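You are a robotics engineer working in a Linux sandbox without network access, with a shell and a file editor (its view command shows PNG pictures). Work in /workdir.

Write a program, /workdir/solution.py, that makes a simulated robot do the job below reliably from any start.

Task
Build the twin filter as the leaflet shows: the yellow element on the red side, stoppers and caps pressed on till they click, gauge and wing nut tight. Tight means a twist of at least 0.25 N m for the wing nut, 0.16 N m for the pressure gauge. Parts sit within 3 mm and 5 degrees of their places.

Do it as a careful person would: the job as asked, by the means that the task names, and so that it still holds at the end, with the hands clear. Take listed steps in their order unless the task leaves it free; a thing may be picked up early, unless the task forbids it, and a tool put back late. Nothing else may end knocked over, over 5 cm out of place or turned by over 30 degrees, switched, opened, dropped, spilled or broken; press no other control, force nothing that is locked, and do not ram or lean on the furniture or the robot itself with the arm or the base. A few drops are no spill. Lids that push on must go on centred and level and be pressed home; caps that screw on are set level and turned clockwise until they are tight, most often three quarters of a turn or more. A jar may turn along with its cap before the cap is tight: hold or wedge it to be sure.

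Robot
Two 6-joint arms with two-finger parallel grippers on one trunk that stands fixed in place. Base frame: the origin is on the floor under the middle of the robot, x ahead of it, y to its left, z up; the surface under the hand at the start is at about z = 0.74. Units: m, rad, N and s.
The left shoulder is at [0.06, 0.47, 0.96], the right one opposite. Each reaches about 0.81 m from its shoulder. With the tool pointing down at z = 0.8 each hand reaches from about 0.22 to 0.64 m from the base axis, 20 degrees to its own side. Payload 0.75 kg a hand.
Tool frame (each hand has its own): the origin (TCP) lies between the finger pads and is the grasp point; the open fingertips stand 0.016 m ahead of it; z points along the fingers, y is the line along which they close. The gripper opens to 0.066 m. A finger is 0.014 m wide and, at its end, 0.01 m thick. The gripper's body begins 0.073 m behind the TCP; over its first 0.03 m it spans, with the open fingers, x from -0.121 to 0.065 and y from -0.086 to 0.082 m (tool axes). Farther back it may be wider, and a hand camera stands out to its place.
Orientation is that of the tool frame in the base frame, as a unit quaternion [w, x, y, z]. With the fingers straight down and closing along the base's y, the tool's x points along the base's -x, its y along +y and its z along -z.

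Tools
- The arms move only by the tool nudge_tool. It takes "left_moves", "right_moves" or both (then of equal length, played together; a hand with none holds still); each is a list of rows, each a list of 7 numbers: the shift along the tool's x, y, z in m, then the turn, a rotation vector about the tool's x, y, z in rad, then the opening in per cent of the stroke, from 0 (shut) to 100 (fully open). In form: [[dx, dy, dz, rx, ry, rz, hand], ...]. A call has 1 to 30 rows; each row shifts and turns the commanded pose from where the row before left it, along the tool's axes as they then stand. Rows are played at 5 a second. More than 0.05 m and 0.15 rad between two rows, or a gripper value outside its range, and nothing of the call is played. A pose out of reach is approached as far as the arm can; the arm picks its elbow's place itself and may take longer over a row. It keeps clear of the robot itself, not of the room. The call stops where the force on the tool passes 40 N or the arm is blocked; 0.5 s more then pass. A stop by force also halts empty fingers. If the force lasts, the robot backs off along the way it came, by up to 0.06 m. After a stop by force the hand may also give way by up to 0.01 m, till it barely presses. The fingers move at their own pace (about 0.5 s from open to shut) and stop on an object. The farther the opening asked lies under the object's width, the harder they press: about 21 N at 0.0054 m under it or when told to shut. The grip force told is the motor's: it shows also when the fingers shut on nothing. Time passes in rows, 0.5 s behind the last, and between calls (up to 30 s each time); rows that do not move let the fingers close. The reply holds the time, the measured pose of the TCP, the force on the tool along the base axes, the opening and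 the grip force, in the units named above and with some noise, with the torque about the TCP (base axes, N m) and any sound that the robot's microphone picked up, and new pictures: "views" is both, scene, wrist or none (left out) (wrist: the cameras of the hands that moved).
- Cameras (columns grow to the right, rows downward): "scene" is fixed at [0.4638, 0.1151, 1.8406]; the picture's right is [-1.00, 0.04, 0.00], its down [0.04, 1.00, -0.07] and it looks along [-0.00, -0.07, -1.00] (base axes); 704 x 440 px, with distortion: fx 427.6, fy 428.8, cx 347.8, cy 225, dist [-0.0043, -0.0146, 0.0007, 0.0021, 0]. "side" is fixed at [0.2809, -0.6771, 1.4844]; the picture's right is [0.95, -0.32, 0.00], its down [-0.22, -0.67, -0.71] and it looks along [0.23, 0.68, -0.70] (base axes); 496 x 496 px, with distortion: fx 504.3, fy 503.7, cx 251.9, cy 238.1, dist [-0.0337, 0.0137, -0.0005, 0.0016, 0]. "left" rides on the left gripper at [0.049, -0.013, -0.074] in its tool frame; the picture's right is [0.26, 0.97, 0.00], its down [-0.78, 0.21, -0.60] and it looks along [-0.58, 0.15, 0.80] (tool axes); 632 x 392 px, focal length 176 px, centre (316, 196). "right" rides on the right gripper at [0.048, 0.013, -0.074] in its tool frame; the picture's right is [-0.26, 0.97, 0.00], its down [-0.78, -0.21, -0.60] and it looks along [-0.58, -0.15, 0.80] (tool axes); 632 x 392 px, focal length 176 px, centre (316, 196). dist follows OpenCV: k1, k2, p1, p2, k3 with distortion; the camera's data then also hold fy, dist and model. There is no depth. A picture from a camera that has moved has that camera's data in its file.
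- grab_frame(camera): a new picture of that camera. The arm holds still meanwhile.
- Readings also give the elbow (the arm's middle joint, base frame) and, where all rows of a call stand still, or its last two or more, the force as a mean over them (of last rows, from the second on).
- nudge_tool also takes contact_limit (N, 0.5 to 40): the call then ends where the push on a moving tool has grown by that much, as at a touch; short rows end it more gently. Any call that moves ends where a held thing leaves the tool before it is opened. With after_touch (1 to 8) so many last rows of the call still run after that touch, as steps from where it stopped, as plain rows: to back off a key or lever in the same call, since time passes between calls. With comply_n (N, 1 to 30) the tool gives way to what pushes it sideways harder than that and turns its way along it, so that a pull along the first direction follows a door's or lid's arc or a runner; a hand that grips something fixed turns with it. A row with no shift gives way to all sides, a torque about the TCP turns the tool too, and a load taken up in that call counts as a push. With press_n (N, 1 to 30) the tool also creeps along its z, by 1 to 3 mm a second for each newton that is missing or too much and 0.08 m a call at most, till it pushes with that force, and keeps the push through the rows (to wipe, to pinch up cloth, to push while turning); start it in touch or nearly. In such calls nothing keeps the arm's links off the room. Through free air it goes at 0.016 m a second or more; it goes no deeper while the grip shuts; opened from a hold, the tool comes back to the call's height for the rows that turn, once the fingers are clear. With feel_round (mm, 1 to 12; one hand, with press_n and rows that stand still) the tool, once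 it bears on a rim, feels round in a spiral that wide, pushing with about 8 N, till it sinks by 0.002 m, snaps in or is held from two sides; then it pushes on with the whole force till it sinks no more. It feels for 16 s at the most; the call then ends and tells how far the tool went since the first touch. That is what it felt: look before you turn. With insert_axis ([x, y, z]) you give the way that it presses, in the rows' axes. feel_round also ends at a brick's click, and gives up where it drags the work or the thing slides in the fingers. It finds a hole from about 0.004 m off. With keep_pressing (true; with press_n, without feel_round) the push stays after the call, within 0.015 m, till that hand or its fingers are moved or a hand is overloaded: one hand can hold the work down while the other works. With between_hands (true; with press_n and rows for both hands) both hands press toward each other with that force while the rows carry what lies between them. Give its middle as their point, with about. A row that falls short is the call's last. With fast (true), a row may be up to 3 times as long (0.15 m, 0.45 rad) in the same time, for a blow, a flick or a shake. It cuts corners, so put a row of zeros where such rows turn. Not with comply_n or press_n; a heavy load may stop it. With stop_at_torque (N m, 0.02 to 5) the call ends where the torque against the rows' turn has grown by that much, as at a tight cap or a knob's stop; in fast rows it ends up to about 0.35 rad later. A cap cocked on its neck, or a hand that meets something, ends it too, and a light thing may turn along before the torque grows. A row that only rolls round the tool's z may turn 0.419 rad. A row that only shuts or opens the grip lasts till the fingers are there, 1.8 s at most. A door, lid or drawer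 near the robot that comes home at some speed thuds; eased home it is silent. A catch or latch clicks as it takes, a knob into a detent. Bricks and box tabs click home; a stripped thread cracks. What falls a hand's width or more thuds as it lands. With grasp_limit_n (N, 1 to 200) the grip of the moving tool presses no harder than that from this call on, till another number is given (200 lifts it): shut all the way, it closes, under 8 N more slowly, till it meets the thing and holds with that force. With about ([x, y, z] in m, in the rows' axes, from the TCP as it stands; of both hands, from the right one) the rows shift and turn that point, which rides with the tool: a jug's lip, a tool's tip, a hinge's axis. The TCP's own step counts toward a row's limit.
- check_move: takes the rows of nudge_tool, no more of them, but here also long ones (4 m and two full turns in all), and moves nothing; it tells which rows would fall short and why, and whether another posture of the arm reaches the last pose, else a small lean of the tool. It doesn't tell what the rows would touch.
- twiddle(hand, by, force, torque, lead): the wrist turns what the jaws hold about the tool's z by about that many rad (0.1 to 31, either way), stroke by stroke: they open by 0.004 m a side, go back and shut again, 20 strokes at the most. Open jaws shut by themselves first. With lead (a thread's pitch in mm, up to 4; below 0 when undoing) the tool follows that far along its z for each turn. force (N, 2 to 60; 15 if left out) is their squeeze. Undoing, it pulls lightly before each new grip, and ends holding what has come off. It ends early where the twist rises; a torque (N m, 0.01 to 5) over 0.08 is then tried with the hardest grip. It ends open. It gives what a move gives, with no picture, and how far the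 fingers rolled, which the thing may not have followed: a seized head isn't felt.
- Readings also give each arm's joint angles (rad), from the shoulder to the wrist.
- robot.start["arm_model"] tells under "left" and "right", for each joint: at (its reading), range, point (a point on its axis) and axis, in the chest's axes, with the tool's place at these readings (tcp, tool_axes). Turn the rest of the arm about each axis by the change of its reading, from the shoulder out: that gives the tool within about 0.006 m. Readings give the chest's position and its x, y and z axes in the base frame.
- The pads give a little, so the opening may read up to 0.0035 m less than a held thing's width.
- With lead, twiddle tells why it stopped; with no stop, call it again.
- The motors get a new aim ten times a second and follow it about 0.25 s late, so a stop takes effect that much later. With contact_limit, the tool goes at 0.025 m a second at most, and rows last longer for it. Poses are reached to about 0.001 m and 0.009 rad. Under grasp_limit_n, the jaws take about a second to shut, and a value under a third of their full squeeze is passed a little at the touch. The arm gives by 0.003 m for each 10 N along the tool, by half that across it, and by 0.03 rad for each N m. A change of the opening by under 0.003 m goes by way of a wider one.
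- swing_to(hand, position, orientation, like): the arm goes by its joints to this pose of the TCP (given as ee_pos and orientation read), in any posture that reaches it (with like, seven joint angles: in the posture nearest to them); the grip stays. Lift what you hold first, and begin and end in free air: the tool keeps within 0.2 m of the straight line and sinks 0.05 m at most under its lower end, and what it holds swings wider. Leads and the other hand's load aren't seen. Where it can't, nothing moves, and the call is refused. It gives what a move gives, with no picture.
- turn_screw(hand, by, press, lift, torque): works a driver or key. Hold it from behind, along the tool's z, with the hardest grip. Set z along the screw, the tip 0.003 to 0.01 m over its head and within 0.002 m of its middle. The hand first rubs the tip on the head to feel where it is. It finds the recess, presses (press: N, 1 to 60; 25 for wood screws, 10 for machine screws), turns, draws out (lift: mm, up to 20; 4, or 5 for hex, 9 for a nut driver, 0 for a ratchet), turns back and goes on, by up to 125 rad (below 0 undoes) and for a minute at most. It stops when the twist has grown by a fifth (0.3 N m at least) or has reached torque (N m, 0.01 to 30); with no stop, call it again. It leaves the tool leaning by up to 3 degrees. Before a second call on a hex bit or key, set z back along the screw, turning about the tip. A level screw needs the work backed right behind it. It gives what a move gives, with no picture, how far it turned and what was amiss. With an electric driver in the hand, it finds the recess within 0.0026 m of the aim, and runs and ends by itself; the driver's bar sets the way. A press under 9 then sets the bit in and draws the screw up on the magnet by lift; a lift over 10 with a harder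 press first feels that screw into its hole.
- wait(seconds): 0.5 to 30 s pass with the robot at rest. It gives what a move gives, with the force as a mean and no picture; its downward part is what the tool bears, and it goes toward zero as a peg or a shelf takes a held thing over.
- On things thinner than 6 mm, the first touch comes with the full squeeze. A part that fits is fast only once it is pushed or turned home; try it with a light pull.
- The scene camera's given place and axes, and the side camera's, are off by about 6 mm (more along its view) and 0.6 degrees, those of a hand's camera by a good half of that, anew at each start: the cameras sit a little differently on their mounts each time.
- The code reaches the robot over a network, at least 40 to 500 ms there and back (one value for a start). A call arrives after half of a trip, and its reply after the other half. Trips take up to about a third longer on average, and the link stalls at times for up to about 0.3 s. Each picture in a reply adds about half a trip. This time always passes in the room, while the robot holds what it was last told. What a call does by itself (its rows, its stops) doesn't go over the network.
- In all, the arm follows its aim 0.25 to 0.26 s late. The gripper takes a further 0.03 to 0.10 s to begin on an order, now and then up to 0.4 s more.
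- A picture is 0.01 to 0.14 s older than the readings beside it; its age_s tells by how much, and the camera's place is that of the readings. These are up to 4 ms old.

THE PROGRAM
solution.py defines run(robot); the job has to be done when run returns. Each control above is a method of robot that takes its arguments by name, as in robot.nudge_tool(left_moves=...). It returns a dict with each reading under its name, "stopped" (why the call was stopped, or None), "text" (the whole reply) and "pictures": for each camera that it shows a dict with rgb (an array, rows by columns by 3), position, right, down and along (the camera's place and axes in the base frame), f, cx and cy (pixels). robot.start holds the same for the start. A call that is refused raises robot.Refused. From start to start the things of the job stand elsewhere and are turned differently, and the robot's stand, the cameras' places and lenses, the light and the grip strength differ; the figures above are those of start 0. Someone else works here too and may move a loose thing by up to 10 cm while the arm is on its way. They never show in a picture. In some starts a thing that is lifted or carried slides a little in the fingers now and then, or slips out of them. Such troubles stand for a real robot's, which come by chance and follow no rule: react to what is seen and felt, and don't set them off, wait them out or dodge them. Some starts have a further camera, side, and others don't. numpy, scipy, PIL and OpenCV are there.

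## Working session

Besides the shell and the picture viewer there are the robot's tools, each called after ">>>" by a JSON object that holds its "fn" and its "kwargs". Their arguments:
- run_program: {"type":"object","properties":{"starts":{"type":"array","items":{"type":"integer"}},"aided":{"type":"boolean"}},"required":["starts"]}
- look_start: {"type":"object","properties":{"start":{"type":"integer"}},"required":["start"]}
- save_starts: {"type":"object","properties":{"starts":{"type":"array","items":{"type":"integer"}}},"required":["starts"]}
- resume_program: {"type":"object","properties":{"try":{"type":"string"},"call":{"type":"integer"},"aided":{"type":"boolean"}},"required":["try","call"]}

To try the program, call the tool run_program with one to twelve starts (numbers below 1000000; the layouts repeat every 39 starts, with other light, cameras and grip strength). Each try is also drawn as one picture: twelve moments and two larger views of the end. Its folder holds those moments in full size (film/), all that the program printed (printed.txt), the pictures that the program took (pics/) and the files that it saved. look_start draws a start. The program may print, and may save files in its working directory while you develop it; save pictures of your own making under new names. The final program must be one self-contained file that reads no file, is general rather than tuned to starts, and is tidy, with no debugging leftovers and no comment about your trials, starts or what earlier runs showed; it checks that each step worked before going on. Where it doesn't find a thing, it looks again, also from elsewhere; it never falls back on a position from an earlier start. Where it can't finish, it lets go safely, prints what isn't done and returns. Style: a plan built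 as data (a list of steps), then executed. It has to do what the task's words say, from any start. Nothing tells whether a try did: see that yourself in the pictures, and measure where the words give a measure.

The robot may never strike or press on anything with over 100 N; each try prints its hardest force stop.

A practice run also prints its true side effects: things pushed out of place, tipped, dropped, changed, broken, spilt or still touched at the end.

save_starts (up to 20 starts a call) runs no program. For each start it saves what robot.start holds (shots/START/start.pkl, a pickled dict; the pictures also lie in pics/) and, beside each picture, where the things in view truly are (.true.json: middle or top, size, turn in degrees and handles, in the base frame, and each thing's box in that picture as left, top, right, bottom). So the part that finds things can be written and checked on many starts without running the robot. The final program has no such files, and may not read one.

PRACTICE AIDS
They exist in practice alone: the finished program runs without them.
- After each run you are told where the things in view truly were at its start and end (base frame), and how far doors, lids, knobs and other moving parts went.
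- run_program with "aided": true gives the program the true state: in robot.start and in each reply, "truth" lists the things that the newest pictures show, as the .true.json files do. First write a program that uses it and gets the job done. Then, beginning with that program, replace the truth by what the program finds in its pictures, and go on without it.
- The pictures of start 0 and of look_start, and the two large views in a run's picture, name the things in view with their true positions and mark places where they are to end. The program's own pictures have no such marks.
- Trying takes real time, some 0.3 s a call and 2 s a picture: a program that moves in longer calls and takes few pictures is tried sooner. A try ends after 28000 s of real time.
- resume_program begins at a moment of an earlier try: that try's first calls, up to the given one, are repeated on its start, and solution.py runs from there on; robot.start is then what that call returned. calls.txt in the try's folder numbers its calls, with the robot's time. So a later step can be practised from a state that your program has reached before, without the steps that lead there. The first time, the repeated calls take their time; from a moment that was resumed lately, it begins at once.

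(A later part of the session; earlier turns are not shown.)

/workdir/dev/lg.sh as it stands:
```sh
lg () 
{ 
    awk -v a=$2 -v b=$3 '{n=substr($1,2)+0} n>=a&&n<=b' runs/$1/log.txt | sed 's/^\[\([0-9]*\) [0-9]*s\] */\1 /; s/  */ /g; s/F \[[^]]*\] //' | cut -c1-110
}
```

```bash
cd /workdir; cat src/k_planning.py src/l_job.py src/h_grasps.py | grep -v '^\s*$'
```

```text
from j_handling import *  #dev
# ---------------------------------------------------------------- choosing the next move
DETOUR, DEAD_END = 5.0, 40.0
@dataclass
class Move:
    """Take a part with one arm, by the grasps wanted; then fit it or, given a place, set it down there."""
    cost: float
    arm: Arm = None
    part: Part = None
    wanted: np.ndarray = None
    place: np.ndarray = None
def cheapest(moves):
    return min([Move(np.inf), *moves], key=lambda move: move.cost)
class Planner:
    """Finds the next move towards a step: fit the part, or first shift it or what is in its way."""
    def __init__(self, cell):
        self.cell = cell
    def picks(self, arm, kind, pose, skip=()):
        """What each grip and lean costs on a part that rests at this pose; one that another lies on has none."""
        space = self.cell.space(arm, skip, [(kind.shape, pose)], alone=True)
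        others = [(part.kind.shape, part.pose) for part in self.cell.loose() if part not in skip]
        pinned = gap_to(others, apply(pose, kind.shape.points) + UP * 6 * MM).min() < -3 * MM
        return rate_picks(space, kind, levelled(kind, pose)).min(-1) + (np.inf if pinned else 0.0)
    def fittings(self, arm, step, skip):
        """What each grip and lean costs when the part is fitted."""
        space = self.cell.space(arm, skip, alone=True)
        return np.array([rate_fittings(space, step, self.cell.base, tools[:, 0], grip.width * MM)[1].min(-1)
                         for grip, tools in zip(step.kind.grips, grasp_table(step.kind))])
    def free_places(self, part, slant, arms, shunned=None, skip=()):
        """Poses at which the part could rest on the table, each with a cost for lack of room.
        Roomy ones that are near to all these arms tend to come first.
        """
        cell, shape, bodies = self.cell, part.kind.shape, self.cell.bodies([part, *skip])
        inland = cv2.distanceTransform(np.pad(cell.table.astype(np.uint8), 1), cv2.DIST_L2, 5)[1:-1, 1:-1] * VOXEL
        room = np.minimum(inland, gap_to(bodies, SPOTS + UP * 4 * MM))
        far = np.max([np.linalg.norm(SPOTS - arm.linkage.shoulder, axis=2) for arm in arms], 0)
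        ranks = (far - 0.6).clip(0) / 0.04 + 3 * np.exp(-room / 0.05) + cell.rng.uniform(0, 1.5, room.shape)
        usable = (room > 0.02) & (np.abs(SPOTS[..., :2] - (0.42, 0)) < (0.22, 0.56)).all(2)
        if shunned is not None:
            usable &= np.linalg.norm(SPOTS[..., :2] - shunned[:2], axis=2) > 0.17
        spots = SPOTS[usable][np.argsort(ranks[usable])]
        while len(spots):
            spot, spots = spots[0], spots[np.linalg.norm(spots - spots[0], axis=1) > 0.012]
            place = shifted(resting(part.kind, slant * DEG, cell.rng.uniform(0, 2 * math.pi)), spot)
            points = apply(place, shape.points[::5])
            row, column = np.round((points - SPOTS[0, 0])[:, :2] / VOXEL).astype(int).clip(0, np.subtract(room.shape, 1)).T
            gap = min(gap_to(bodies, points).min(), inland[row, column].min() - 5 * MM)
            if gap > 7 * MM:
                yield place, 3 * math.exp(-gap / 0.04) + 4 * math.exp(-gap / 0.008)
    def relay(self, step, part, tries, shunned=None, skip=(), suits=None):
        """Setting the part down, as upright as can be, at a place that suits and from where it is easier to fit."""
        arms, kind, skip = self.cell.arms, part.kind, [part, *skip]
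        picks = [self.picks(arm, kind, part.pose, skip) for arm in arms]
        if not np.isfinite(picks).any():
            return Move(np.inf)
        fittings, best = [self.fittings(arm, step, skip) for arm in arms], Move(np.inf)
        nearer = arms[np.min(picks, (1, 2)).argmin()]
        steepest = tilt(levelled(kind, part.pose)) / DEG + 35
        for slant in [rest for rest in kind.rests if rest == 0 or 30 < rest < steepest]:
            pairs = zip(*(self.free_places(part, slant, near, shunned, skip) for near in (arms, [nearer])))
            for index, (place, crowding) in enumerate(chain.from_iterable(pairs)):
                if index == tries or (index >= 16 and best.cost < DEAD_END):
                    break
                there = [self.picks(arm, kind, place, skip) for arm in arms]
                later = crowding + min(np.add(there, fittings).min(), DEAD_END)
                move = cheapest(Move((pick + wanted).min() + later, arm, part, wanted, place)
                                for arm, pick, wanted in zip(arms, picks, there))
                if move.cost < best.cost and (suits is None or suits(place)):
                    best = move
            if np.isfinite(best.cost):
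                break
        return best
    def aside(self, part, point, others=(), is_clear=None):
        """Shifting a part away from the point, to where is_clear holds once the others are gone too."""
        def suits(place):
            home, part.pose = part.pose, place
            clear = is_clear is None or is_clear(others)
            part.pose = home
            return clear
        return self.relay(next(step for step in reversed(PLAN) if step.kind is part.kind), part, 40, point, suits=suits)
    def make_room(self, point, own, is_clear):
        """Shifting one of the fewest parts near the point, own aside, without which is_clear holds."""
        near = [part for part in self.cell.loose() if part is not own and part.kind in KINDS]
        near.sort(key=lambda part: norm(part.middle - point))
        for size in (1, 2, 3):
            for group in filter(is_clear, combinations(near[:9 - size], size)):
                for part in group:
                    move = self.aside(part, point, [other for other in group if other is not part], is_clear)
                    if np.isfinite(move.cost):
                        return move
        return Move(np.inf)
    def next_move(self, step):
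        arms, seat = self.cell.arms, (self.cell.base @ step.seat)[:3, 3]
        parts = [part for part in self.cell.loose() if part.kind.name == step.kind.name]
        parts = [part for part in parts if norm((part.middle - seat)[:2]) < 0.045] or parts
        if not parts:
            return self.uncovering(step.kind)
        if parts[0].kind is EDGEWISE_YOKE:
            picks = {arm: self.picks(arm, EDGEWISE_YOKE, parts[0].pose, parts) for arm in arms}
            best = cheapest(Move(costs.min(), arm, parts[0], np.zeros_like(costs)) for arm, costs in picks.items())
            return best if np.isfinite(best.cost) else self.freeing(parts[0])
        moves = [Move(0.0, arm, part, self.fittings(arm, step, [part])) for part in parts for arm in arms]
        if not any(np.isfinite(move.wanted).any() for move in moves):
            return self.make_room(seat, None, lambda skip: np.isfinite([self.fittings(arm, step, skip) for arm in arms]).any())
        for move in moves:
            move.cost = (self.picks(move.arm, step.kind, move.part.pose, [move.part]) + move.wanted).min()
        best = cheapest(moves)
        if best.cost > min(move.wanted.min() for move in moves) + DETOUR + 3:
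            detour = cheapest(self.relay(step, part, 20 if np.isfinite(best.cost) else 80) for part in parts)
            best = detour if detour.cost + DETOUR < best.cost else best
        for part in parts:
            if best.cost > DEAD_END:
                clearing = self.opening_relay(step, part) if self.within_reach(part) else self.freeing(part)
                best = clearing if np.isfinite(clearing.cost) else best
        return best
    def within_reach(self, part, skip=()):
        return any(np.isfinite(self.picks(arm, part.kind, part.pose, (part, *skip))).any() for arm in self.cell.arms)
    def freeing(self, part):
        """Shifting what keeps both hands from a part."""
        return self.make_room(part.middle, part, lambda skip: self.within_reach(part, skip))
    def opening_relay(self, step, part):
        """Shifting what is in the way of the relay that would be best on a clear table."""
        ideal, arms = self.relay(step, part, 40, skip=self.cell.loose()), self.cell.arms
        def is_clear(skip):
            there = {arm: self.picks(arm, part.kind, ideal.place, (part, *skip)) for arm in arms}
            return (np.isfinite(there[ideal.arm] + self.picks(ideal.arm, part.kind, part.pose, (part, *skip))).any()
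                    and any(np.isfinite(there[arm] + self.fittings(arm, step, (part, *skip))).any() for arm in arms))
        return self.make_room(ideal.place[:3, 3], part, is_clear) if ideal.cost < DEAD_END else Move(np.inf)
    def uncovering(self, kind):
        """Shifting the yoke where it lies aslant, as a part that is not in sight may be under it."""
        for part in self.cell.loose():
            if part.kind is YOKE and tilt(levelled(YOKE, part.pose)) > 3 * DEG:
                return self.aside(part, part.middle)
        raise Lost(f"no {kind.name} is in sight")
from k_planning import *  #dev
# ---------------------------------------------------------------- the job
MOST_MOVES, MOST_TURNS = 14, 9
class Job:
    """Works through the plan; after any trouble it clears the hands, looks again and plans anew."""
    def __init__(self, robot):
        self.cell = Cell(robot)
        self.hands = {arm: Hand(self.cell, arm) for arm in self.cell.arms}
        self.planner = Planner(self.cell)
    def part_of(self, step):
        return next((part for part in self.cell.parts if part.step is step), None)
    def left_to_do(self):
        return [step for step in PLAN if not (self.part_of(step) and self.part_of(step).done)]
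    def take_again(self, part, hand):
        """Takes hold of a part on the base, with this hand unless the other does better; gives hand, grip and seat."""
        biting = part.twist > 0.6 * part.step.twist
        for _ in range(3):
            options = [(cost + 3 * (each is not hand) - 10 * (biting and grip.firm and run > 40 * DEG), each, grip, tool)
                       for each in self.hands.values() for cost, grip, tool, run in each.regrasps(part)]
            cost, chosen, grip, tool = min(options, key=lambda option: option[0])
            self.cell.robot.say('  next', chosen.arm.side, grip.width, 'cost %.1f lean %.0f' % (cost, 180 - tilt(tool) / DEG))  #dev
            if not np.isfinite(cost):
                break
            if hand and hand is not chosen:
                hand.withdraw(part)
                self.cell.park(hand.arm)
            hand, seat = chosen, chosen.regrasp(part, grip, tool)
            if seat is not None:
                return hand, grip, seat
        raise Trouble(f"no hand can take hold of the {part.kind.name}")
    def screw(self, part, hand=None):
        """Turns a part that sits on its thread, stroke by stroke, till fresh grips find it tight at once."""
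        step, turned, turned_low, stops, height = part.step, 0.0, 0.0, 0, math.inf
        while stops < (2 if height < 1.5 * MM else 3):
            if turned > MOST_TURNS * 2 * math.pi:
                part.step = None if height > 2 * MM else step
                raise Lost(f"the {part.kind.name} does not get tight")
            hand, grip, seat = self.take_again(part, hand)
            height = hand.height(seat)
            reserve = (1.6 if turned_low < 3 * math.pi else 1.2) if grip.firm else (1.2 if stops else 0.8)
            angle, hard = hand.stroke(step, seat, reserve * step.twist)
            hand.leave_on(step, seat, height)
            turned, turned_low = turned + max(angle, 30 * DEG), turned_low + angle * (height < MM)
            stops = hard * (stops + 1 if angle < 70 * DEG else 1)
        part.done = height < 3.5 * MM
        hand.withdraw(part)
    def press(self, part, step, hand, seat):
        """Presses the held part till it clicks and lets go; it is done unless it is heard to come off again."""
        hand.press(seat)
        part.done = True
        hand.leave_on(step, seat)
        hand.withdraw(part)
        part.done = hand.clicked()
    def fit(self, hand, step):
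        """Puts the held part on the base in the way that the step asks for."""
        part = hand.arm.part
        seat = hand.insert(step)
        if step.way == "screw":
            part.step, part.on_base = step, shifted(step.seat, UP * step.rest * MM)
            hand.stroke(step, seat, 1.2 * step.twist)
            hand.leave_on(step, seat, step.rest * MM)
            self.screw(part, hand)
        elif step.way == "press":
            self.press(part, step, hand, seat)
        else:
            part.done = True
            hand.leave_on(step, seat)
            hand.withdraw(part)
            hand.inspect(part)
    def finish(self, part):
        """Goes on with a part that sits on its place but is not yet tight or home."""
        if part.step.way == "screw":
            return self.screw(part)
        hand, _, seat = self.take_again(part, None)
        hand.arm.heard.clear()
        self.press(part, part.step, hand, seat)
    def work_on(self, step):
        """Makes one move towards the step."""
        if self.part_of(step):
            return self.finish(self.part_of(step))
        move = self.planner.next_move(step)
        self.cell.robot.move(step, move)  #dev
        if not np.isfinite(move.cost):
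            raise Lost(f"no hand can get at the {step.kind.name}")
        hand, part = self.hands[move.arm], move.part
        grip, tool, held, over = hand.approach(part, move.wanted)
        if part.kind is EDGEWISE_YOKE:
            hand.topple(part, tool)
            raise Lost("the yoke had to be pushed over")
        if step.way == "lay" and self.cell.adopt(part, step):
            return
        hand.pick(part, grip, tool, held, over)
        if move.place is None:
            self.fit(hand, step)
        else:
            hand.put_down(move.place)
    def empty(self, hand):
        """Frees the hand of its part: on its seat, on the open table, or as one that has been lost."""
        arm, part = hand.arm, hand.arm.part
        arm.stay(2)
        if part.step:
            hand.let_go()
        elif not hand.holds():
            hand.let_go()
            step = self.left_to_do()[0]
            seat = self.cell.base @ shifted(step.seat, UP * step.rest * MM)
            if norm((part.pose - seat)[:2, 3]) < 0.015:
                part.pose = frame(seat[:3, 3], rot_z(heading(part.pose[:3, 0])))
            else:
                self.cell.parts.remove(part)
        else:
            arm.lift(0.04)
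            for slant in part.kind.rests:
                places = [entry for entry, _ in zip(self.planner.free_places(part, slant, [arm]), range(40))]
                costs = [hand.placings(place)[1].min() + crowding for place, crowding in places]
                if np.isfinite(costs).any():
                    return hand.put_down(places[np.argmin(costs)][0], watch=False)
            raise Trouble(f"there is no place for the {part.kind.name}")
    def stand_back(self):
        """Empties both hands and parks the arms, with some tries."""
        for hand in self.hands.values():
            for attempt in range(4):
                try:
                    if hand.arm.part:
                        self.empty(hand)
                    if attempt or self.cell.space(hand.arm).clearance(hand.arm.joints[None], hand.arm.opening) < 0.01:
                        hand.arm.lift(0.04)
                    self.cell.park(hand.arm)
                    break
                except Trouble as trouble:
                    print(f"Standing back: {trouble}.")
                    self.cell.robot.say('TROUBLE back', trouble)  #dev
    def run(self):
        cell, moves, lost = self.cell, dict.fromkeys(PLAN, 0), True
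        cell.survey()
        cell.robot.surveyed()  #dev
        while self.left_to_do() and moves[self.left_to_do()[0]] < MOST_MOVES:
            moves[self.left_to_do()[0]] += 1
            try:
                if lost:
                    cell.take_stock()
                else:
                    cell.check(cell.look_down(), cell.parts)
                lost, step = False, self.left_to_do()[0]
                self.work_on(step)
                cell.robot.done(step)  #dev
            except Trouble as trouble:
                print(f"Trying again: {trouble}.")
                cell.robot.say('TROUBLE', trouble)  #dev
                lost = lost or isinstance(trouble, Lost)
            self.stand_back()
def run(robot):
    job = Job(robot)
    job.cell.robot.job(job)  #dev
    try:
        job.run()
    except Trouble as trouble:
        print(f"Giving up: {trouble}.")
        job.stand_back()
    for step in job.left_to_do():
        print(f"Not done: {step.name}.")
    if not job.left_to_do():
        print("The twin filter is built.")
from g_calibration import *  #dev
# ---------------------------------------------------------------- choosing grasps
PAD = np.array([3.7, 0.0, 10.6]) * MM
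TIP_CORNERS = np.array([[-4.2, 0, 5.2], [4.8, 0, 5.2]]) * MM
LEANS = np.arange(-180, 180, 10) * DEG
AZIMUTHS = np.arange(0, 360, 15) * DEG
GAPE = 13 * MM
@lru_cache(None)
def grasp_table(kind):
    """Tool poses in the part's frame, by grip, lean and azimuth, and each grip's width and cost."""
    table = []
    for grip in kind.grips:
        azimuths = AZIMUTHS if kind.round else grip.azimuth + np.array([0, math.pi])
        axes = pointing(azimuths, LEANS[:, None])
        below = (-axes[..., 2, :] @ TIP_CORNERS.T).max(-1).clip(4.2 * MM)
        pads = turns(2, azimuths)[..., 0] * grip.along * MM + (grip.tips * MM + below)[..., None] * UP
        table.append(frames(pads - axes @ PAD, axes))
    return np.array(table)
@lru_cache(None)
def approach_table(kind):
    """The grasp table, with the hand tipped sideways for the grips that ask for it."""
    table = []
    for grip, tools in zip(kind.grips, grasp_table(kind)):
        axes = tools[..., :3, :3]
        tipping = Rotation.from_rotvec(np.cross(UP, axes[..., 1]).reshape(-1, 3) * grip.cant).as_matrix()
        tipped = tipping.reshape(axes.shape) @ axes
        table.append(frames(tools[..., :3, 3] + (axes - tipped) @ PAD, tipped))
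    return np.array(table)
def levelled(kind, pose):
    """The same resting part, right way up if it is reversible, its y level if it is round."""
    if kind.reversible and pose[2, 2] < 0:
        pose = upended(kind.shape, pose)
    if kind.round and tilt(pose) > 1 * DEG:
        pose = pose @ frame(axes=rot_z(heading(pose[2, :2])))
    return pose
def load_balls(kind, held):
    """A held part as balls in the tool frame."""
    points = kind.shape.points[::max(1, len(kind.shape.points) // 50)]
    return np.c_[apply(held, points), np.full(len(points), 3 * MM)]
def rate_stands(space, tools, opening, rises, berth=1.2):
    """What it costs to have the tool at each pose and at these heights over it.
    Poses out of reach or in collision cost infinitely much; tight or awkward ones cost more.
    """
    arm, shape = space.arm, tools.shape[:-2]
    tools, costs = tools.reshape(-1, 4, 4), np.full(int(np.prod(shape)), np.inf)
    poses = np.repeat(tools[None], len(rises) + 1, 0)
    poses[1:, :, 2, 3] += np.array(rises)[:, None]
    joints = arm.solve(poses)
    room = arm.room(joints).min(0)
    good = np.flatnonzero((room > 0) & (tools[:, 2, 2] < 0.05) & (np.abs(np.diff(joints, axis=0)).max((0, 2)) < 1))
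    if len(good):
        good = good[space.clearance(joints[0, good], opening) > -0.2 * MM]
    if len(good):
        gaps = space.clearance(joints[1:, good].reshape(-1, 6), opening).reshape(len(rises), -1).min(0)
        end = joints[0, good]
        awkward = (0.6 * np.arccos(-tools[good, 2, 2]) + 0.25 * end[:, 3] ** 2 + 0.03 * end[:, 5] ** 2
                   + 1.5 * np.exp(-room[good] / 0.12) + 1.5 * np.exp(-(end[:, 4] - JOINT_LOW[4]) / 0.2))
        costs[good] = np.where(gaps > berth * MM, awkward + 8 * np.exp(-gaps / (2.2 * MM)), np.inf)
    return costs.reshape(shape)
def gape(grip):
    return min(STROKE, grip.width * MM + GAPE)
def rate_picks(space, kind, pose):
    """The cost of each grasp of the table on a part that rests at this pose."""
    costs = []
    for grip, tools in zip(kind.grips, approach_table(kind)):
        top = (kind.height - grip.tips + 20) * MM
        costs.append(grip.cost + rate_stands(space, pose @ tools, gape(grip), (5 * MM, top / 2, top)))
    return np.array(costs)
def rate_placings(space, kind, seat, hand_in_part, width, mouth, slack=2 * MM, berth=1.2):
    """Tool poses that hold a part on its seat, by how it is turned about its own axis, and their costs."""
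    spins = AZIMUTHS if kind.round or (kind is NUT and tilt(seat) < 0.3) else np.array([0, math.pi])
    tools = seat @ frames(np.zeros(3), turns(2, spins)) @ hand_in_part[..., None, :, :]
    top = mouth + 12 * MM
    raised = frames(tools[..., :3, 3] + UP * slack, tools[..., :3, :3])
    rises = np.linspace(5 * MM, top, math.ceil(top / 0.03) + 1)
    return tools, rate_stands(space, raised, min(STROKE, width + 8 * MM), rises, berth)
def rate_fittings(space, step, base, hand_in_part, width, slack=2 * MM):
    """The placings of a step and their costs; swaying needs a steep tool, screwing room to turn it."""
    seat, mouth = base @ step.seat, step.mouths[0] * MM
    tools, costs = rate_placings(space, step.kind, seat, hand_in_part, width, mouth, slack, step.berth)
    costs += step.sways * 8 * (tools[..., 2, 2] + math.cos(35 * DEG)).clip(0)
    return tools, costs + (1.2 * (math.pi - stroke_runs(space.arm, tools, costs)) if step.way == "screw" else 0.0)
def stroke_runs(arm, tools, costs):
    """For each spin, how far the tool can go on clockwise from there, half a turn at most."""
    joints = arm.solve(tools)
    linked = np.isfinite(costs + np.roll(costs, 1, -1)) & (np.abs(joints - np.roll(joints, 1, -2)).max(-1) < 0.6)
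    steps = np.array([np.roll(linked, step, -1) for step in range(len(AZIMUTHS) // 2)])
    return np.cumprod(steps, 0).sum(0) * AZIMUTHS[1]
```

```bash
cd /workdir; cat src/i_cell.py src/f_space.py | grep -v '^\s*$'
```

```text
from h_grasps import *  #dev
# ---------------------------------------------------------------- the work place
PARKED = np.array([0.6, -0.6, 1.9, 0, 1.75, 0])
CLUTTER = Shape(slabs=[(box(150, 900, -900, 900), 700, 935)], pitch=300)
LOOSE_THINGS = Shape(slabs=[(box(150, 900, -900, 900), 700, 865)], pitch=300)
def upright(pose):
    return frame((*pose[:2, 3], TABLE), rot_z(heading(pose[:3, 0])))
def turned_cov(pose, cov):
    """A twist covariance given along the pose's axes, along the base axes."""
    axes = np.kron(np.eye(2), pose[:3, :3])
    return axes @ cov @ axes.T
class Cell:
    """What the robot knows of its work place, and the moves and looks that keep it up to date."""
    def __init__(self, robot):
        self.robot = robot
        self.arms = [Arm(robot, side) for side in SIDES]
        self.rng = np.random.default_rng(0)
        self.base = self.calibration = self.scene = None
        self.fixtures, self.parts, self.table = [], [], np.zeros(SPOTS.shape[:2], bool)
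        self.handled = set()
    def other(self, arm):
        return self.arms[1 - self.arms.index(arm)]
    def bodies(self, skip=()):
        parts = [part for part in self.parts if part not in skip and all(part is not arm.part for arm in self.arms)]
        return [(BASE, self.base)] + self.fixtures + [(part.kind.shape, part.pose) for part in parts]
    def space(self, arm, skip=(), extra=(), alone=False):
        """The arm's free space without some parts or with extra bodies; alone, with the other arm parked."""
        other = self.other(arm)
        joints = self.parked(other) if alone else other.joints
        return Space(arm, other.linkage.links(joints[None]), self.bodies(skip) + list(extra))
    def move_base(self, pose):
        self.base = upright(pose)
        for part in self.parts:
            if part.step:
                part.pose = self.base @ part.on_base
    def see_base(self, arm, picture):
        """Fits the base in a picture of this hand, if it is in view, and takes that as its place; gives its pose."""
        doubt, views = self.calibration.doubt(arm), self.views([picture], BASE, self.base)
        if len(visible_edges(views[0], BASE, self.base)[0]) < 25:
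            return self.base
        for slack, tries in ((spread((2, 2, 0.3), (0.1, 0.1, 0.8)), 600), (spread((10, 10, 0.5), (0.2, 0.2, 6)), 5000)):
            fit = locate(views, BASE, self.base, doubt + slack, tries=tries)
            self.robot.say('  base %.2f %d' % (fit.score, fit.count), tw(offset(self.base, fit.pose)))  #dev
            if fit.score > 0.42:
                self.move_base(fit.pose)
                return fit.pose
        raise Lost("the base is not where it was")
    def grounded(self, part):
        """The part's pose, raised in the likeliest way where it lies in what it stands on."""
        points = apply(part.pose, part.kind.shape.points)
        floor = floor_under([(BASE, self.base)] + self.fixtures[1:], points * (1, 1, 0) + UP * TABLE).min()
        return nudged(part.pose, part.cov[2] / part.cov[2, 2] * np.clip(floor - points[:, 2].min(), 0, 5 * MM))
    def go(self, arm, joints, close=Space.FAR):
        space, load = self.space(arm), load_balls(arm.part.kind, arm.held) if arm.part else None
        space.close = close
        arm.follow(space.route(joints, max(arm.opening, arm.jaws), load))
    def parked(self, arm):
        return PARKED * (-arm.signs[0], 1, 1, 1, 1, 1)
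    def park(self, arm):
        if np.abs(arm.joints - self.parked(arm)).max() > 0.1:
            self.go(arm, self.parked(arm))
    def look(self, arm):
        """A picture from the hand's camera, placed by the calibration."""
        arm.stay(views="wrist")
        picture = Picture(arm.reply["pictures"][arm.side])
        picture.pose = arm.pose @ arm.mount
        picture.screens = [(finger_shape(round(arm.opening * 500)), arm.pose)]
        return picture
    def look_down(self):
        """A picture from the scene camera, placed by the survey once that is done."""
        picture = Picture(self.robot.grab_frame(camera="scene")["pictures"]["scene"])
        picture.pose = picture.pose if self.scene is None else self.scene
        return picture
    def views(self, pictures, shape, pose):
        """The pictures, screened by what is known to be in the way of this body."""
        held = [(arm.part.kind.shape, arm.pose @ arm.held) for arm in self.arms if arm.part]
        return [picture.among(self.bodies() + held, shape, pose) for picture in pictures]
    def calibrate(self, arm, count=8):
        """Shows the base to the hand's camera in the postures that teach the most."""
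        calibration, rng, base = self.calibration, np.random.default_rng(0), self.base
        origins = np.c_[base[:2, 3] + rng.uniform(-0.3, 0.3, (1500, 2)), rng.uniform(0.97, 1.06, 1500)]
        azimuths, rolls = rng.uniform(-math.pi, math.pi, (2, 1500))
        stands = arm.solve(frames(origins, pointing(azimuths, rng.uniform(0, 55 * DEG, 1500)) @ turns(2, rolls)))
        stands = stands[(arm.room(stands) > 0.1) & (np.abs(stands[:, 3]) < 1.3)]
        stands = stands[self.space(arm).clearance(stands, STROKE) > 0.02]
        marks = apply(base, np.array([(x, y, 25) for x in (-100, 0, 100) for y in (-50, 50)]) * MM)
        stands = [joints for joints in stands if self.sees(arm, joints, marks).sum() >= len(marks) - 1]
        taken = 0
        for attempt in range(min(2 * count, len(stands))):
            merits = [calibration.gain(arm, joints) - 0.6 * np.abs(joints - arm.joints).max() for joints in stands]
            self.go(arm, stands.pop(int(np.argmax(merits))))
            picture = self.look(arm)
            cov = 1.5 * calibration.doubt(arm) + spread(2, 0.4)
            fit = locate([picture], BASE, calibration.base, cov, tries=4000 if taken < 3 else 800)
            fit = refine([picture], BASE, fit.pose, fit.pose, spread(20, 5), (0.9, 0.6))
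            self.robot.say(arm.side, 'cal score %.2f %d' % (fit.score, fit.count), tw(offset(calibration.base, fit.pose)))  #dev
            if fit.score > 0.42:
                calibration.add(arm, fit)
                taken += 1
            if taken == count:
                return
        raise Trouble(f"the {arm.side} hand's camera does not see the base well enough")
    @staticmethod
    def sees(arm, joints, points):
        """Which of the points the hand's camera would see past its open fingers."""
        local = apply(inverse(arm.linkage.forward(joints)), points)
        seen = apply(inverse(arm.mount), local)
        inside = (np.abs(seen[:, :2]) < (1.5, 0.95) * seen[:, 2:]).all(1) & (seen[:, 2] > 0.05)
        return inside & ~finger_shape(33).hides(local, arm.mount[:3, 3])
    def overview(self, count=3):
        """Pictures of the whole table from both hands, each time from other places."""
        rng, pictures = self.rng, []
        spots = np.mgrid[0.2:0.76:0.05, -0.65:0.66:0.05, TABLE:TABLE + 1].reshape(3, -1).T
        spots = spots[BASE.distance(apply(inverse(self.base), spots)) > 0.01]
        known = np.full(len(spots), 0.1)
        for arm in self.arms:
            origins = rng.uniform((0.25, -0.1, 0.9), (0.62, 0.6, 1.02), (1200, 3)) * (1, -arm.signs[0], 1)
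            azimuths, rolls = rng.uniform(-math.pi, math.pi, (2, 1200))
            stands = arm.solve(frames(origins, pointing(azimuths, rng.uniform(0, 55 * DEG, 1200)) @ turns(2, rolls)))
            stands = stands[(arm.room(stands) > 0.1) & (np.abs(stands[:, 3]) < 1.3)]
            space = self.space(arm, extra=[(LOOSE_THINGS, np.eye(4))])
            stands = stands[space.clearance(stands, STROKE) > 0.025]
            cameras = arm.linkage.forward(stands) @ arm.mount
            rays = spots - cameras[:, None, :3, 3]
            depths = (rays * cameras[:, None, :3, 2]).sum(2).clip(0.05)
            details = (0.25 / depths) ** 2 * (rays[..., 2] / np.linalg.norm(rays, axis=2)) ** 2
            details = details.clip(0, 1.5) * [self.sees(arm, joints, spots) for joints in stands]
            for _ in range(count):
                merits = np.log(known + details).mean(1) - 0.015 * np.abs(stands - arm.joints).max(1)
                best = int(np.argmax(merits))
                known, details[best] = known + details[best], 0
                arm.jaws = STROKE
                arm.follow(space.route(stands[best], STROKE))
                pictures.append(self.look(arm))
            arm.follow(space.route(self.parked(arm), STROKE))
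        return pictures
    def loose(self):
        return [part for part in self.parts if part.step is None]
    def adopt(self, part, step):
        """Counts a part that has dropped into the step's place as laid there; tells whether it has."""
        on_seat = inverse(self.base @ step.seat) @ levelled(part.kind, part.pose)
        if part.kind is step.kind and norm(on_seat[:3, 3]) < 3 * MM and tilt(on_seat) < 5 * DEG:
            part.step, part.on_base, part.done = step, step.seat @ frame(axes=rot_z(heading(on_seat[:3, 0]))), True
        return part.done
    def missing(self):
        return [kind for kind in KINDS if self.lacks(kind)]
    def lacks(self, kind):
        return sum(part.kind.name == kind.name for part in self.parts) < kind.count
    def gone(self, pictures, part):
        """Whether the pictures show the part's place well, and the part is not there."""
        shape = part.kind.shape
        fit = refine(self.views(pictures, shape, part.pose), shape, part.pose, part.pose, spread(2.5, (1, 1, 1.5)))
        self.robot.gone(part, fit)  #dev
        return fit.score < 0.33 and fit.count > 0.3 * len(shape.points)
    def check(self, picture, parts):
        """Raises Lost where the picture shows that one of these parts has left its place."""
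        for part in parts:
            if not part.doubted and self.gone([picture], part):
                part.doubted = True
                raise Lost(f"the {part.kind.name} seems to have moved")
    def search(self, pictures, least, on_base=False):
        """Adds the missing parts that the pictures show with at least that merit, beside or on the base.
        Only a part that has been in a hand can have fallen on the base; the ports there look like caps.
        """
        kinds = [kind for kind in self.missing() if kind in self.handled or not on_base]
        if not kinds:
            return
        base, low = (BASE, self.base), SPOTS + UP * 4 * MM
        covers = [body for body in self.bodies() if body[0] not in BOARDS + (BASE,) * on_base]
        allowed = gap_to([base], low) < 0.02 if on_base else gap_to([base, self.fixtures[0]], low) > 5 * MM
        for step in PLAN:
            if step.kind.shape is CAP_SHAPE:
                allowed &= np.linalg.norm((SPOTS - (self.base @ step.seat)[:3, 3])[..., :2], axis=2) > 0.022
        found, table = find_parts(pictures, kinds, [base] + self.fixtures[1:], covers, allowed)
        self.table |= table
        for merit, part in found:
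            take = merit > least and self.lacks(part.kind) and not any(overlap(part, known) for known in self.parts)
            self.robot.found(merit, part, take, least)  #dev
            if take:
                part.pose = self.grounded(part)
                self.parts.append(part)
    def sort_out(self, pictures):
        """Keeps the parts that the pictures still show in their places and looks for the others."""
        gone = [part for part in self.parts if self.gone(pictures, part)]
        self.parts = [part for part in self.parts if part not in gone]
        self.search(pictures, 0.9)
        self.search(pictures, 0.7)
        for part in gone:
            if part.step and self.lacks(part.kind):
                self.parts.append(part)
        self.search(pictures, 0.8, on_base=True)
        self.search(pictures, 0.58)
    def take_stock(self):
        """Finds the base and all parts anew; both arms start and end parked."""
        picture = self.look_down()
        fit = locate(self.views([picture], BASE, self.base), BASE, self.base, spread((5, 5, 1), (0.1, 0.1, 3)))
        self.robot.say('  scene base %.2f' % fit.score, tw(offset(self.base, fit.pose)))  #dev
        if fit.score < 0.42:
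            x, y = self.base[:2, 3]
            fit = max(fit, scan(picture, BASE, (x - 0.13, x + 0.13, y - 0.13, y + 0.13)), key=Fit.merit)
        self.move_base(fit.pose)
        self.robot.tag('overview')  #dev
        pictures = self.overview()
        self.robot.tag('scene2')  #dev
        self.sort_out(pictures + [self.look_down()])
        self.robot.stock()  #dev
    def survey(self):
        """Finds the base and the fixtures from above and calibrates both arms on the base."""
        for arm in self.arms:
            arm.follow(Space.between(arm.joints, self.parked(arm), 0.04))
        picture = self.look_down()
        seen = scan(picture, BASE, (0.24, 0.66, -0.36, 0.36)).pose
        facing = (-120 * DEG, -60 * DEG)
        fixtures = [(shape, scan(picture, shape, area, facing, 4).pose) for shape, area in (
            (LEAFLET, (0.54, 0.88, -0.3, 0.3)), (BOARDS[0], (0.24, 0.56, 0.08, 0.48)), (BOARDS[1], (0.24, 0.56, -0.48, -0.08)))]
        self.base = upright(seen)
        self.fixtures = [(LEAFLET, upright(fixtures[0][1])), (CLUTTER, np.eye(4))]
        self.calibration = Calibration(self.arms, self.base)
        for arm in self.arms:
            self.calibrate(arm)
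            self.park(arm)
        self.base = self.calibration.base
        self.scene = self.base @ inverse(seen) @ picture.pose
        self.fixtures = [(shape, upright(self.base @ inverse(seen) @ pose)) for shape, pose in fixtures]
from ee_finding import *  #dev
# ---------------------------------------------------------------- free space
PLATFORM = Shape(slabs=[(box(-400, 185, -610, 610), 770, 834)], pitch=200)
FINGER_BALLS = ((13.8, 2.0, 2.2, 1.5, 6.5), (9, 3.1, 2.8, 0, 7.2), (4, 4.4, 3.5, -1, 7.6), (-2, 5.9, 4.4, -2, 8),
                (-9, 7.5, 5.5, -3.5, 8.5), (-18, 9.7, 7.2, -5.5, 9), (-29, 12.4, 9, -8, 10), (-41, 15, 11, -11, 17),
                (-52, 15.5, 12, -12, 19), (-64, 16, 13, -11, 11))
JOINT_SWEEP = np.array([0.6, 0.6, 0.5, 0.25, 0.3, 0.2])
@lru_cache(None)
def hand_balls(side, opening_mm):
    """The hand as balls (x, y, z, radius) in the tool frame, those of the fingers first."""
    balls = [(x, sign * (opening_mm / 2 + y), z, radius) for z, y, radius, x0, x1 in FINGER_BALLS
             for x in np.linspace(x0, x1, 3) for sign in (-1, 1)]
    balls += [(x, y, -90, 21) for x in (-7, 7) for y in range(-72, 73, 24)]
    balls += [(x, y, -88, 21) for x in (-16, 16) for y in (-14, 14)]
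    lens = -13 if side == "left" else 13
    balls += [(53, lens, -82, 21), (35, lens, -92, 18), (-50, 0, -117, 24), (-93, 0, -125, 40)]
    balls += [(-3, 0, -122, 37), (0, 0, -160, 37), (0, 0, -200, 40)]
    return np.array(balls, float) * MM
def to_segment(points, start, end):
    """Distances of points (n, m, 3) from segments (n, 3)."""
    way, apart = (end - start)[:, None], points - start[:, None]
    share = ((apart * way).sum(2) / (way * way).sum(2)).clip(0, 1)
    return np.linalg.norm(apart - share[..., None] * way, axis=2)
class Space:
    """What the arm has to keep clear of: the table, the robot itself and the given bodies.
    other holds the links of the other arm; near the ends of a route no more than the gap close is asked for.
    """
    FAR = 0.04
    def __init__(self, arm, other, bodies):
        self.arm, self.other, self.close = arm, other, self.FAR
        self.bodies = [(shape, inverse(pose), apply(pose, shape.middle)) for shape, pose in bodies]
        self.bodies.append((PLATFORM, np.eye(4), PLATFORM.middle))
    def clearance(self, joints, opening, load=None):
        """The least gap for each joint vector; load is what the hand holds, as balls in the tool frame."""
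        balls = hand_balls(self.arm.side, round(opening / MM))
        balls = balls if load is None else np.vstack([load, balls])
        elbow, wrist, tool, _ = self.arm.linkage.links(joints)
        shoulder = np.broadcast_to(self.arm.linkage.shoulder, elbow.shape)
        hand = balls[:, :3] @ tool[:, :3, :3].transpose(0, 2, 1) + tool[:, None, :3, 3]
        outer, sizes = hand[:, :-3], balls[:-3, 3]
        limbs = ((elbow, wrist, 0.022), (shoulder, elbow, 0.04), (shoulder - UP * 0.12, shoulder, 0.075))
        gaps = 3 * np.min([(to_segment(outer, start, end) - sizes - radius).min(1) for start, end, radius in limbs], 0)
        forearm = wrist[:, None] + np.linspace(0.15, 1, 6)[:, None] * (elbow - wrist)[:, None]
        points, radii = np.concatenate([hand, forearm], 1), np.r_[balls[:, 3], [0.042] * 6]
        for start, end, radius in ((self.other[0], self.other[1], 0.06), (self.other[1], self.other[2][:, :3, 3], 0.14)):
            gaps = np.minimum(gaps, (to_segment(points[:, -13:], start, end) - radii[-13:] - radius).min(1))
        each = (points[..., 2] - TABLE - radii).clip(None, self.FAR).ravel()
        flat, radii = points.reshape(-1, 3), np.tile(radii, len(points))
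        squares = (flat * flat).sum(1)
        for shape, back, middle in self.bodies:
            near = np.flatnonzero(squares - 2 * flat @ middle + middle @ middle < (shape.reach + radii + each) ** 2)
            if len(near):
                each[near] = np.minimum(each[near], shape.distance(apply(back, flat[near])) - radii[near])
        return np.minimum(gaps, each.reshape(len(points), -1).min(1))
    @staticmethod
    def between(start, end, pitch):
        """Joint waypoints after start up to end, about pitch apart at the hand."""
        count = math.ceil(max(norm((end - start) * JOINT_SWEEP) / pitch, 1e-6))
        return start + (end - start) * np.arange(1, count + 1)[:, None] / count
    def passable(self, path, ends, opening, load, margin):
        """Whether the path keeps the margin; near its ends it may come as close as these do."""
        tools = self.arm.linkage.forward(np.vstack([ends, path]))[:, :3, 3]
        away = np.linalg.norm(tools[2:, None] - tools[:2], axis=2)
        at_ends = (self.clearance(ends, opening, load) - 1.5 * MM).clip(None, self.close)
        needed = (at_ends + away * margin / 0.12).min(1).clip(None, margin)
        return all((self.clearance(path[part], opening, load) >= needed[part]).all()
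                   for part in (slice(None, None, 4), slice(None)))
    def route(self, goal, opening, load=None):
        """Joint waypoints from where the arm stands to the goal, round whatever is in the way."""
        start, rng = self.arm.joints, np.random.default_rng(0)
        ends = np.array([start, goal])
        line = self.arm.line(self.arm.linkage.forward(goal))
        smooth = np.abs(np.diff(np.vstack([start, line, goal]), axis=0)).max() < 0.25
        if smooth and self.arm.room(line).min() > -0.03 and self.passable(line, ends, opening, load, 0.022):
            return line[::-3][::-1]
        stops = []
        for pose in self.arm.linkage.forward(ends):
            ways = [UP * 0.04, UP * 0.1, UP * 0.18, -0.05 * pose[:3, 2], UP * 0.05 - 0.1 * pose[:3, 2]]
            ways += list(UP * 0.1 + rng.normal(size=(6, 3)) * 0.05)
            stops += [self.arm.solve(shifted(pose, way)) for way in ways]
        for share in np.tile((0.0, 0.5, 1.0), 8):
            stops.append(start + share * (goal - start) - (0, rng.uniform(0, 0.9), 0, 0, 0, 0)
                         + rng.normal(size=6) * (0.1, 0.05, 0.3, 0.2, 0.3, 0.3))
        stops = np.array(stops)
        stops = stops[self.arm.room(stops) > 0]
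        gaps = self.clearance(stops, opening, load)
        for margin in (0.022, 0.012, 0.005):
            path = self.search(np.vstack([ends, stops[gaps > margin / 2]]), opening, load, margin)
            if path is not None:
                return path
        raise Trouble(f"the {self.arm.side} arm finds no free way")
    def search(self, stops, opening, load, margin):
        """The shortest chain of stops from the first to the second that keeps the margin."""
        costs, checked = np.linalg.norm((stops[:, None] - stops) * JOINT_SWEEP, axis=2) + 0.05, set()
        for _ in range(250):
            total, towards_goal = dijkstra(costs, indices=1, return_predecessors=True)
            if not np.isfinite(total[0]):
                break
            order = [0]
            while order[-1] != 1:
                order.append(towards_goal[order[-1]])
            legs = list(zip(order, order[1:]))
            for a, b in [leg for leg in legs if leg not in checked]:
                if not self.passable(self.between(stops[a], stops[b], 0.012), stops[:2], opening, load, margin):
                    costs[a, b] = costs[b, a] = np.inf
                    break
                checked.add((a, b))
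            else:
                return np.vstack([self.between(stops[a], stops[b], 0.04) for a, b in legs])
        return None
```

```bash
cd /workdir; source dev/lg.sh; grep -n -E "MOVE|TROUBLE|DONE|TEXT" runs/018_start45/log.txt | cut -c1-170 | head -60
```

```text
34:[60 192s] MOVE screw in the pressure gauge | right pressure gauge cost 3.5  cpu 45
37:[62 224s] TROUBLE the pressure gauge is not where it was
41:[80 277s] MOVE screw in the pressure gauge | right pressure gauge cost 3.4  cpu 55
74:[115 355s] TROUBLE the pressure gauge has left its place
78:[134 416s] MOVE screw in the pressure gauge | left pressure gauge cost 8.4 ('to', array([582., 553.])) cpu 105
88:[147 469s] TROUBLE the jaws did not close on the pressure gauge
91:[166 520s] MOVE screw in the pressure gauge | left pressure gauge cost 7.9 ('to', array([552., 500.])) cpu 139
99:[178 570s] TROUBLE the jaws did not close on the pressure gauge
102:[197 626s] MOVE screw in the pressure gauge | left pressure gauge cost 8.5 ('to', array([588., 495.])) cpu 168
110:[208 671s] TROUBLE the jaws did not close on the pressure gauge
113:[228 734s] MOVE screw in the pressure gauge | left pressure gauge cost 8.7 ('to', array([602., 502.])) cpu 202
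121:[238 782s] TROUBLE the jaws did not close on the pressure gauge
124:[259 852s] MOVE screw in the pressure gauge | left pressure gauge cost 7.9 ('to', array([461., 568.])) cpu 234
132:[270 900s] TROUBLE the jaws did not close on the pressure gauge
135:[289 957s] MOVE screw in the pressure gauge | left pressure gauge cost 7.9 ('to', array([518., 517.])) cpu 264
143:[300 1003s] TROUBLE the jaws did not close on the pressure gauge
146:[321 1062s] MOVE screw in the pressure gauge | left pressure gauge cost 8.0 ('to', array([554., 561.])) cpu 295
154:[331 1108s] TROUBLE the jaws did not close on the pressure gauge
157:[349 1159s] MOVE screw in the pressure gauge | left pressure gauge cost 8.6 ('to', array([588., 511.])) cpu 323
165:[360 1203s] TROUBLE the jaws did not close on the pressure gauge
168:[381 1265s] MOVE screw in the pressure gauge | left pressure gauge cost 7.9 ('to', array([530., 514.])) cpu 356
176:[392 1313s] TROUBLE the jaws did not close on the pressure gauge
179:[414 1388s] MOVE screw in the pressure gauge | left pressure gauge cost 8.6 ('to', array([575., 477.])) cpu 390
187:[425 1439s] TROUBLE the jaws did not close on the pressure gauge
190:[446 1510s] MOVE screw in the pressure gauge | left pressure gauge cost 7.7 ('to', array([525., 557.])) cpu 425
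198:[458 1561s] TROUBLE the jaws did not close on the pressure gauge
201:[480 1630s] MOVE screw in the pressure gauge | left pressure gauge cost 7.6 ('to', array([503., 561.])) cpu 452
209:[490 1672s] TROUBLE the jaws did not close on the pressure gauge
234:    cell.robot.say('TROUBLE', trouble)  #dev
```

```bash
cd /workdir; cat dev/pics.py; cat dev/scr.py; cat dev/stock.py
```

```text
"""python dev/pics.py run n1 n2 ... : wrist/scene pictures nearest to these calls, with the known parts drawn in"""
from rig3 import *
def draw(im,pic,shape,pose,col,k):
    for u in visible_edges(pic,shape,pose)[1]: cv2.circle(im,tuple(np.round((u+.5)*k-.5).astype(int)),1,col,-1)
def tile(run,n,k=1.5,over=True,crop=None):
    for e in entries(run):
        if e['n']>=n and e['reply'].get('pictures') and e['n']>0: break
    job,_=offline(run,e['n']);cell=job.cell;pic=picture_of(cell,e);im=cv2.resize(pic.rgb[:,:,::-1],None,fx=k,fy=k,interpolation=cv2.INTER_CUBIC)
    if over:
        for p in cell.parts:
            held=[a for a in cell.arms if a.part is p];P=held[0].pose@held[0].held if held else p.pose
            draw(im,cell.views([pic],p.kind.shape,P)[0],p.kind.shape,P,(0,0,255) if held else (255,0,255),k)
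    if crop: x,y,w,h=[int(v*k) for v in crop];im=im[y:y+h,x:x+w].copy()
    cv2.putText(im,f"{run} {e['n']}",(5,18),0,.6,(0,255,255),2);return im
def sheet(tiles,cols=2):
    H,W=max(t.shape[0] for t in tiles),max(t.shape[1] for t in tiles);tiles=[np.pad(t,((0,H-t.shape[0]),(0,W-t.shape[1]),(0,0))) for t in tiles]
    while len(tiles)%cols: tiles.append(tiles[0]*0)
    cv2.imwrite('/workdir/tmp/c.png',np.vstack([np.hstack(tiles[i:i+cols]) for i in range(0,len(tiles),cols)]))
if __name__=='__main__':
    T=[];run=None;over=True;k=1.25;crop=None
    for a in sys.argv[1:]:
        if a=='plain': over=False
        elif a=='zoom': k,crop=2.6,(200,100,240,200)
        elif 'start' in a: run=a
        else: T.append(tile(run,int(a),k,over,crop))
    sheet(T,3 if crop else 2);print('ok')
"""condensed screwing log"""
import sys,re
run,key=sys.argv[1:3];on=False;cur='';out=[]
for l in open(f'/workdir/runs/{run}/log.txt'):
    if 'MOVE' in l or 'DONE' in l: on=key in l
    if key=='nut' and 'DONE lay the yoke' in l: on=True
    if not on or l[0]!="[": continue
    n=l.split()[0][1:]
    if ' next ' in l: out.append(cur);cur=n+' '+' '.join(l.split()[3:]).replace('run','r').replace('lean','l').replace('turned','T')
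    elif m:=re.search(r'turn (\d+) tq (\S+)',l): cur+=' %d'%round(float(m[2])*100)
    elif m:=re.search(r' part (\S+) \[(.*)\] h (\S+)',l): cur+=f' |s{m[1]} yaw{m[2].split()[-1]} h{m[3]}'
    elif m:=re.search(r' base (\S+) \d+ \[(.*)\]',l):
        v=m[2].split()
        if 'T' in cur: cur+=f' b({v[0]},{v[1]},{v[5]})'
    elif m:=re.search(r'gripped (\S+)',l): cur+=f' g{m[1]}:'
    elif 'TROUBLE' in l or 'TEXT' in l: cur+=' !!'+l.split(' ',3)[3][:60].strip()
out.append(cur);print('\n'.join(out[slice(*map(int,sys.argv[3:5]))] if sys.argv[3:] else out))
"""python dev/stock.py run[:k] ... : redo the k-th stock taking offline"""
from rig3 import *
def stocks(run):
    G=[];cur=[]
    for e in entries(run):
        if e['tag'] in('overview','scene2') and e['reply'].get('pictures'):
            cur.append(e)
            if e['tag']=='scene2': G.append(cur);cur=[]
    return G
class Rec(Quiet):
    def __init__(s,start,truth,tb): s.start=start;s.truth=truth;s.tb=tb;s.out=[]
    near_truth=Proxy.near_truth
    def found(s,merit,part,take,least):
        if take: s.out.append((part.kind.name,'%.2f'%merit,(part.middle*1e3).round().tolist(),'tilt %.0f'%(tilt(part.pose)/DEG),s.near_truth(part)))
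def redo(run,k=0):
    E=stocks(run)[k];truth=E[-1]['reply'].get('truth') or [];tb=next((t for t in truth if t['name']=='filter base'),None)
    R=Rec(next(entries(run))['reply'],truth,tb);job=Job(R);R.cell=job.cell;restore(job.cell,run,E[-1]['n'])
    pics=[picture_of(job.cell,e) for e in E];t=time.process_time();job.cell.sort_out(pics);return job,R,pics,time.process_time()-t
if __name__=='__main__':
    for a in sys.argv[1:]:
        run,_,k=a.partition(':');job,R,_,t=redo(run,int(k or 0))
        print(a,'%.0fs'%t,'missing',[k.name for k in job.cell.missing()],'least %s'%min([o[1] for o in R.out]+['9']))
        for o in R.out:
            if 'WRONG' in o[-1] or 'yoke' in o[0] or k: print('   ',*o)
```

```bash
cd /workdir; sed -n 34,100p runs/018_start45/log.txt | cut -c1-150 | sed 's/  */ /g'
```

```text
[60 192s] MOVE screw in the pressure gauge | right pressure gauge cost 3.5 cpu 45
[60 192s] grasp 0 lean -20 az 2 cost 3.5
[62 224s] sight 0.01 122 sur 0 False [ 0.4 0.7 0.1 -0. 0. 0. ]
[62 224s] TROUBLE the pressure gauge is not where it was
[64 228s] scene base 0.72 [ 0. 0. 0.1 -0. 0. -0. ]
[80 277s] found pressure gauge 1.01 [ 295. -474. 749.] tilt 53 
[80 277s] STOCK missing []
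[80 277s] MOVE screw in the pressure gauge | right pressure gauge cost 3.4 cpu 55
[80 277s] grasp 0 lean 30 az 12 cost 3.4
[82 290s] sight 0.50 139 sur 13 True [-2. 1.7 -7.9 2.7 1.2 -4.3]
[82 290s] grasp 0 lean 30 az 12 cost 3.7
[84 293s] sight 0.44 133 sur 11 False [-0.4 -0.4 -3.7 0.3 -0.5 0.1]
[84 293s] grasp 0 lean 30 az 12 cost 3.4
[88 298s] at grasp 1.5 [-1. -0.2 -1.9 -0.1 0.4 0. ] 
[90 301s] gripped 38.3 force 29.5
[92 304s] held 0.45 104 SLID [-4.9 -1.3 7.7 0.6 -3.2 -0.5] op 38.3
[94 311s] held 0.42 104 False [-0.1 -0.1 -0.3 0.2 -0.2 -0.1] op 38.3
[94 311s] base 0.60 238 [ 0.4 1.3 -0.4 -0. 0. -0.4]
[94 311s] hover [ 1.6 1.5 20.3] tilt 0.3 F [-6. -7. 1.] op 38.3 
[96 314s] held 0.42 105 False [-0.1 -0.2 -0.3 0.2 -0. -0.1] op 38.3
[96 314s] base 0.59 226 [-0.4 -0.1 -0.8 -0.1 0.1 -0.1]
[96 314s] hover [-0.5 0.6 13. ] tilt 0.0 F [-7. -8. 2.] op 38.3 
[98 316s] held 0.44 106 False [-0.1 -0.3 0. 0.5 -0.1 -0.3] op 38.3
[98 316s] base 0.51 235 [-0.7 -0.6 -0.3 0. -0.1 0.3]
[98 316s] hover [-0.2 -0.7 9.3] tilt 0.3 F [2. 2. 2.] op 38.3 
[100 319s] held 0.43 106 False [-0. -0.3 -0.2 0.4 0.2 -0.2] op 38.3
[100 319s] base 0.58 228 [ 1.1 0.4 -0.6 -0.1 0.1 -0.2]
[100 319s] hover [ 0.7 -0.2 11.3] tilt 0.4 F [ 0. 1. -4.] op 38.3 
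[101 321s] to 7 [1. 1.1 6.1] tilt 0.3 F [-1. -1. 2.] op 38.3 
[102 322s] to 4 [0.4 0.4 4.6] tilt 0.1 F [-5. -6. 1.] op 38.3 
[103 323s] to 1 [0.2 0.5 2.8] tilt 0.2 F [-0. -1. 6.] op 38.3 
[104 325s] to -1 [-1.6 1.9 3.2] tilt 0.7 F [-6. -7. 4.] op 38.3 
[105 327s] turn 30 tq 0.02 [ 4.3 -1.2 4.5] tilt 0.2 F [ 6. 7. -0.] op 38.7 
[106 330s] turn 60 tq 0.01 [ 3.7 -1.3 4.3] tilt 0.3 F [-3. -7. 7.] op 38.7 
[107 332s] turn 90 tq 0.08 [ 5.3 -0.1 3.6] tilt 1.1 F [ -2. -11. 8.] op 38.7 
[108 334s] turn 120 tq 0.06 [ 1.9 -1. 3.3] tilt 1.3 F [ -3. -14. 7.] op 38.7 
[109 336s] turn 140 tq 0.07 [-0.3 -0.8 4.5] tilt 1.4 F [ -6. -17. 6.] op 38.7 
[111 339s] next right 40 cost -1.9 lean 20
[115 355s] base 0.54 492 [-0.6 -1.5 -1.4 -0.1 -0.1 0.2]
[115 355s] part 0.06 [-0.5 0.1 1.5 -0. -0.1 -0. ] h 4.8
[115 355s] TROUBLE the pressure gauge has left its place
[119 367s] scene base 0.73 [ 0.2 0.5 0.1 -0. -0. 0.2]
[134 416s] found pressure gauge 1.04 [411. 80. 785.] tilt 171 
[134 416s] STOCK missing []
[134 416s] MOVE screw in the pressure gauge | left pressure gauge cost 8.4 ('to', array([582., 553.])) cpu 105
[134 416s] grasp 0 lean -110 az 2 cost 3.5
[136 453s] sight 0.74 31 sur 4 True [-1.1 -1.9 -4.7 -1.4 -2.2 -0. ]
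[136 453s] grasp 0 lean -120 az 0 cost 4.0
[138 456s] sight 0.52 97 sur 15 False [ 0.7 2.6 -1.8 0.3 0.2 0. ]
[138 456s] grasp 0 lean -120 az 0 cost 3.6
[140 459s] sight 0.69 42 sur 3 True [-0.8 -2.5 -3.3 2.1 -0.7 -0. ]
[140 459s] grasp 0 lean -120 az 23 cost 3.6
[144 465s] at grasp 1.5 [-0.3 -0.6 -3.8 0.2 0.3 -0.1] 
[146 468s] gripped 42.7 force 29.2
[147 469s] TROUBLE the jaws did not close on the pressure gauge
[151 479s] scene base 0.73 [-0.3 0.2 0.1 -0. 0. 0.2]
[166 520s] STOCK missing []
[166 520s] MOVE screw in the pressure gauge | left pressure gauge cost 7.9 ('to', array([552., 500.])) cpu 139
[166 520s] grasp 0 lean -120 az 0 cost 3.0
[168 556s] sight 0.56 57 sur 2 True [-0.6 -3.3 -2.1 2.3 -0.6 -0. ]
[168 556s] grasp 0 lean -120 az 0 cost 3.2
[170 558s] sight 0.53 103 sur 13 False [ 0.2 1.2 -1.9 -0.4 0.4 0. ]
[170 558s] grasp 0 lean -120 az 0 cost 3.0
[175 566s] at grasp 0 [ 0.5 -0.8 0.2 0.1 -0.4 -0. ] 
[177 569s] gripped 42.4 force 29.0
[178 570s] TROUBLE the jaws did not close on the pressure gauge
[181 578s] scene base 0.73 [ 0.1 -0.1 0.1 -0. 0. -0.1]
```

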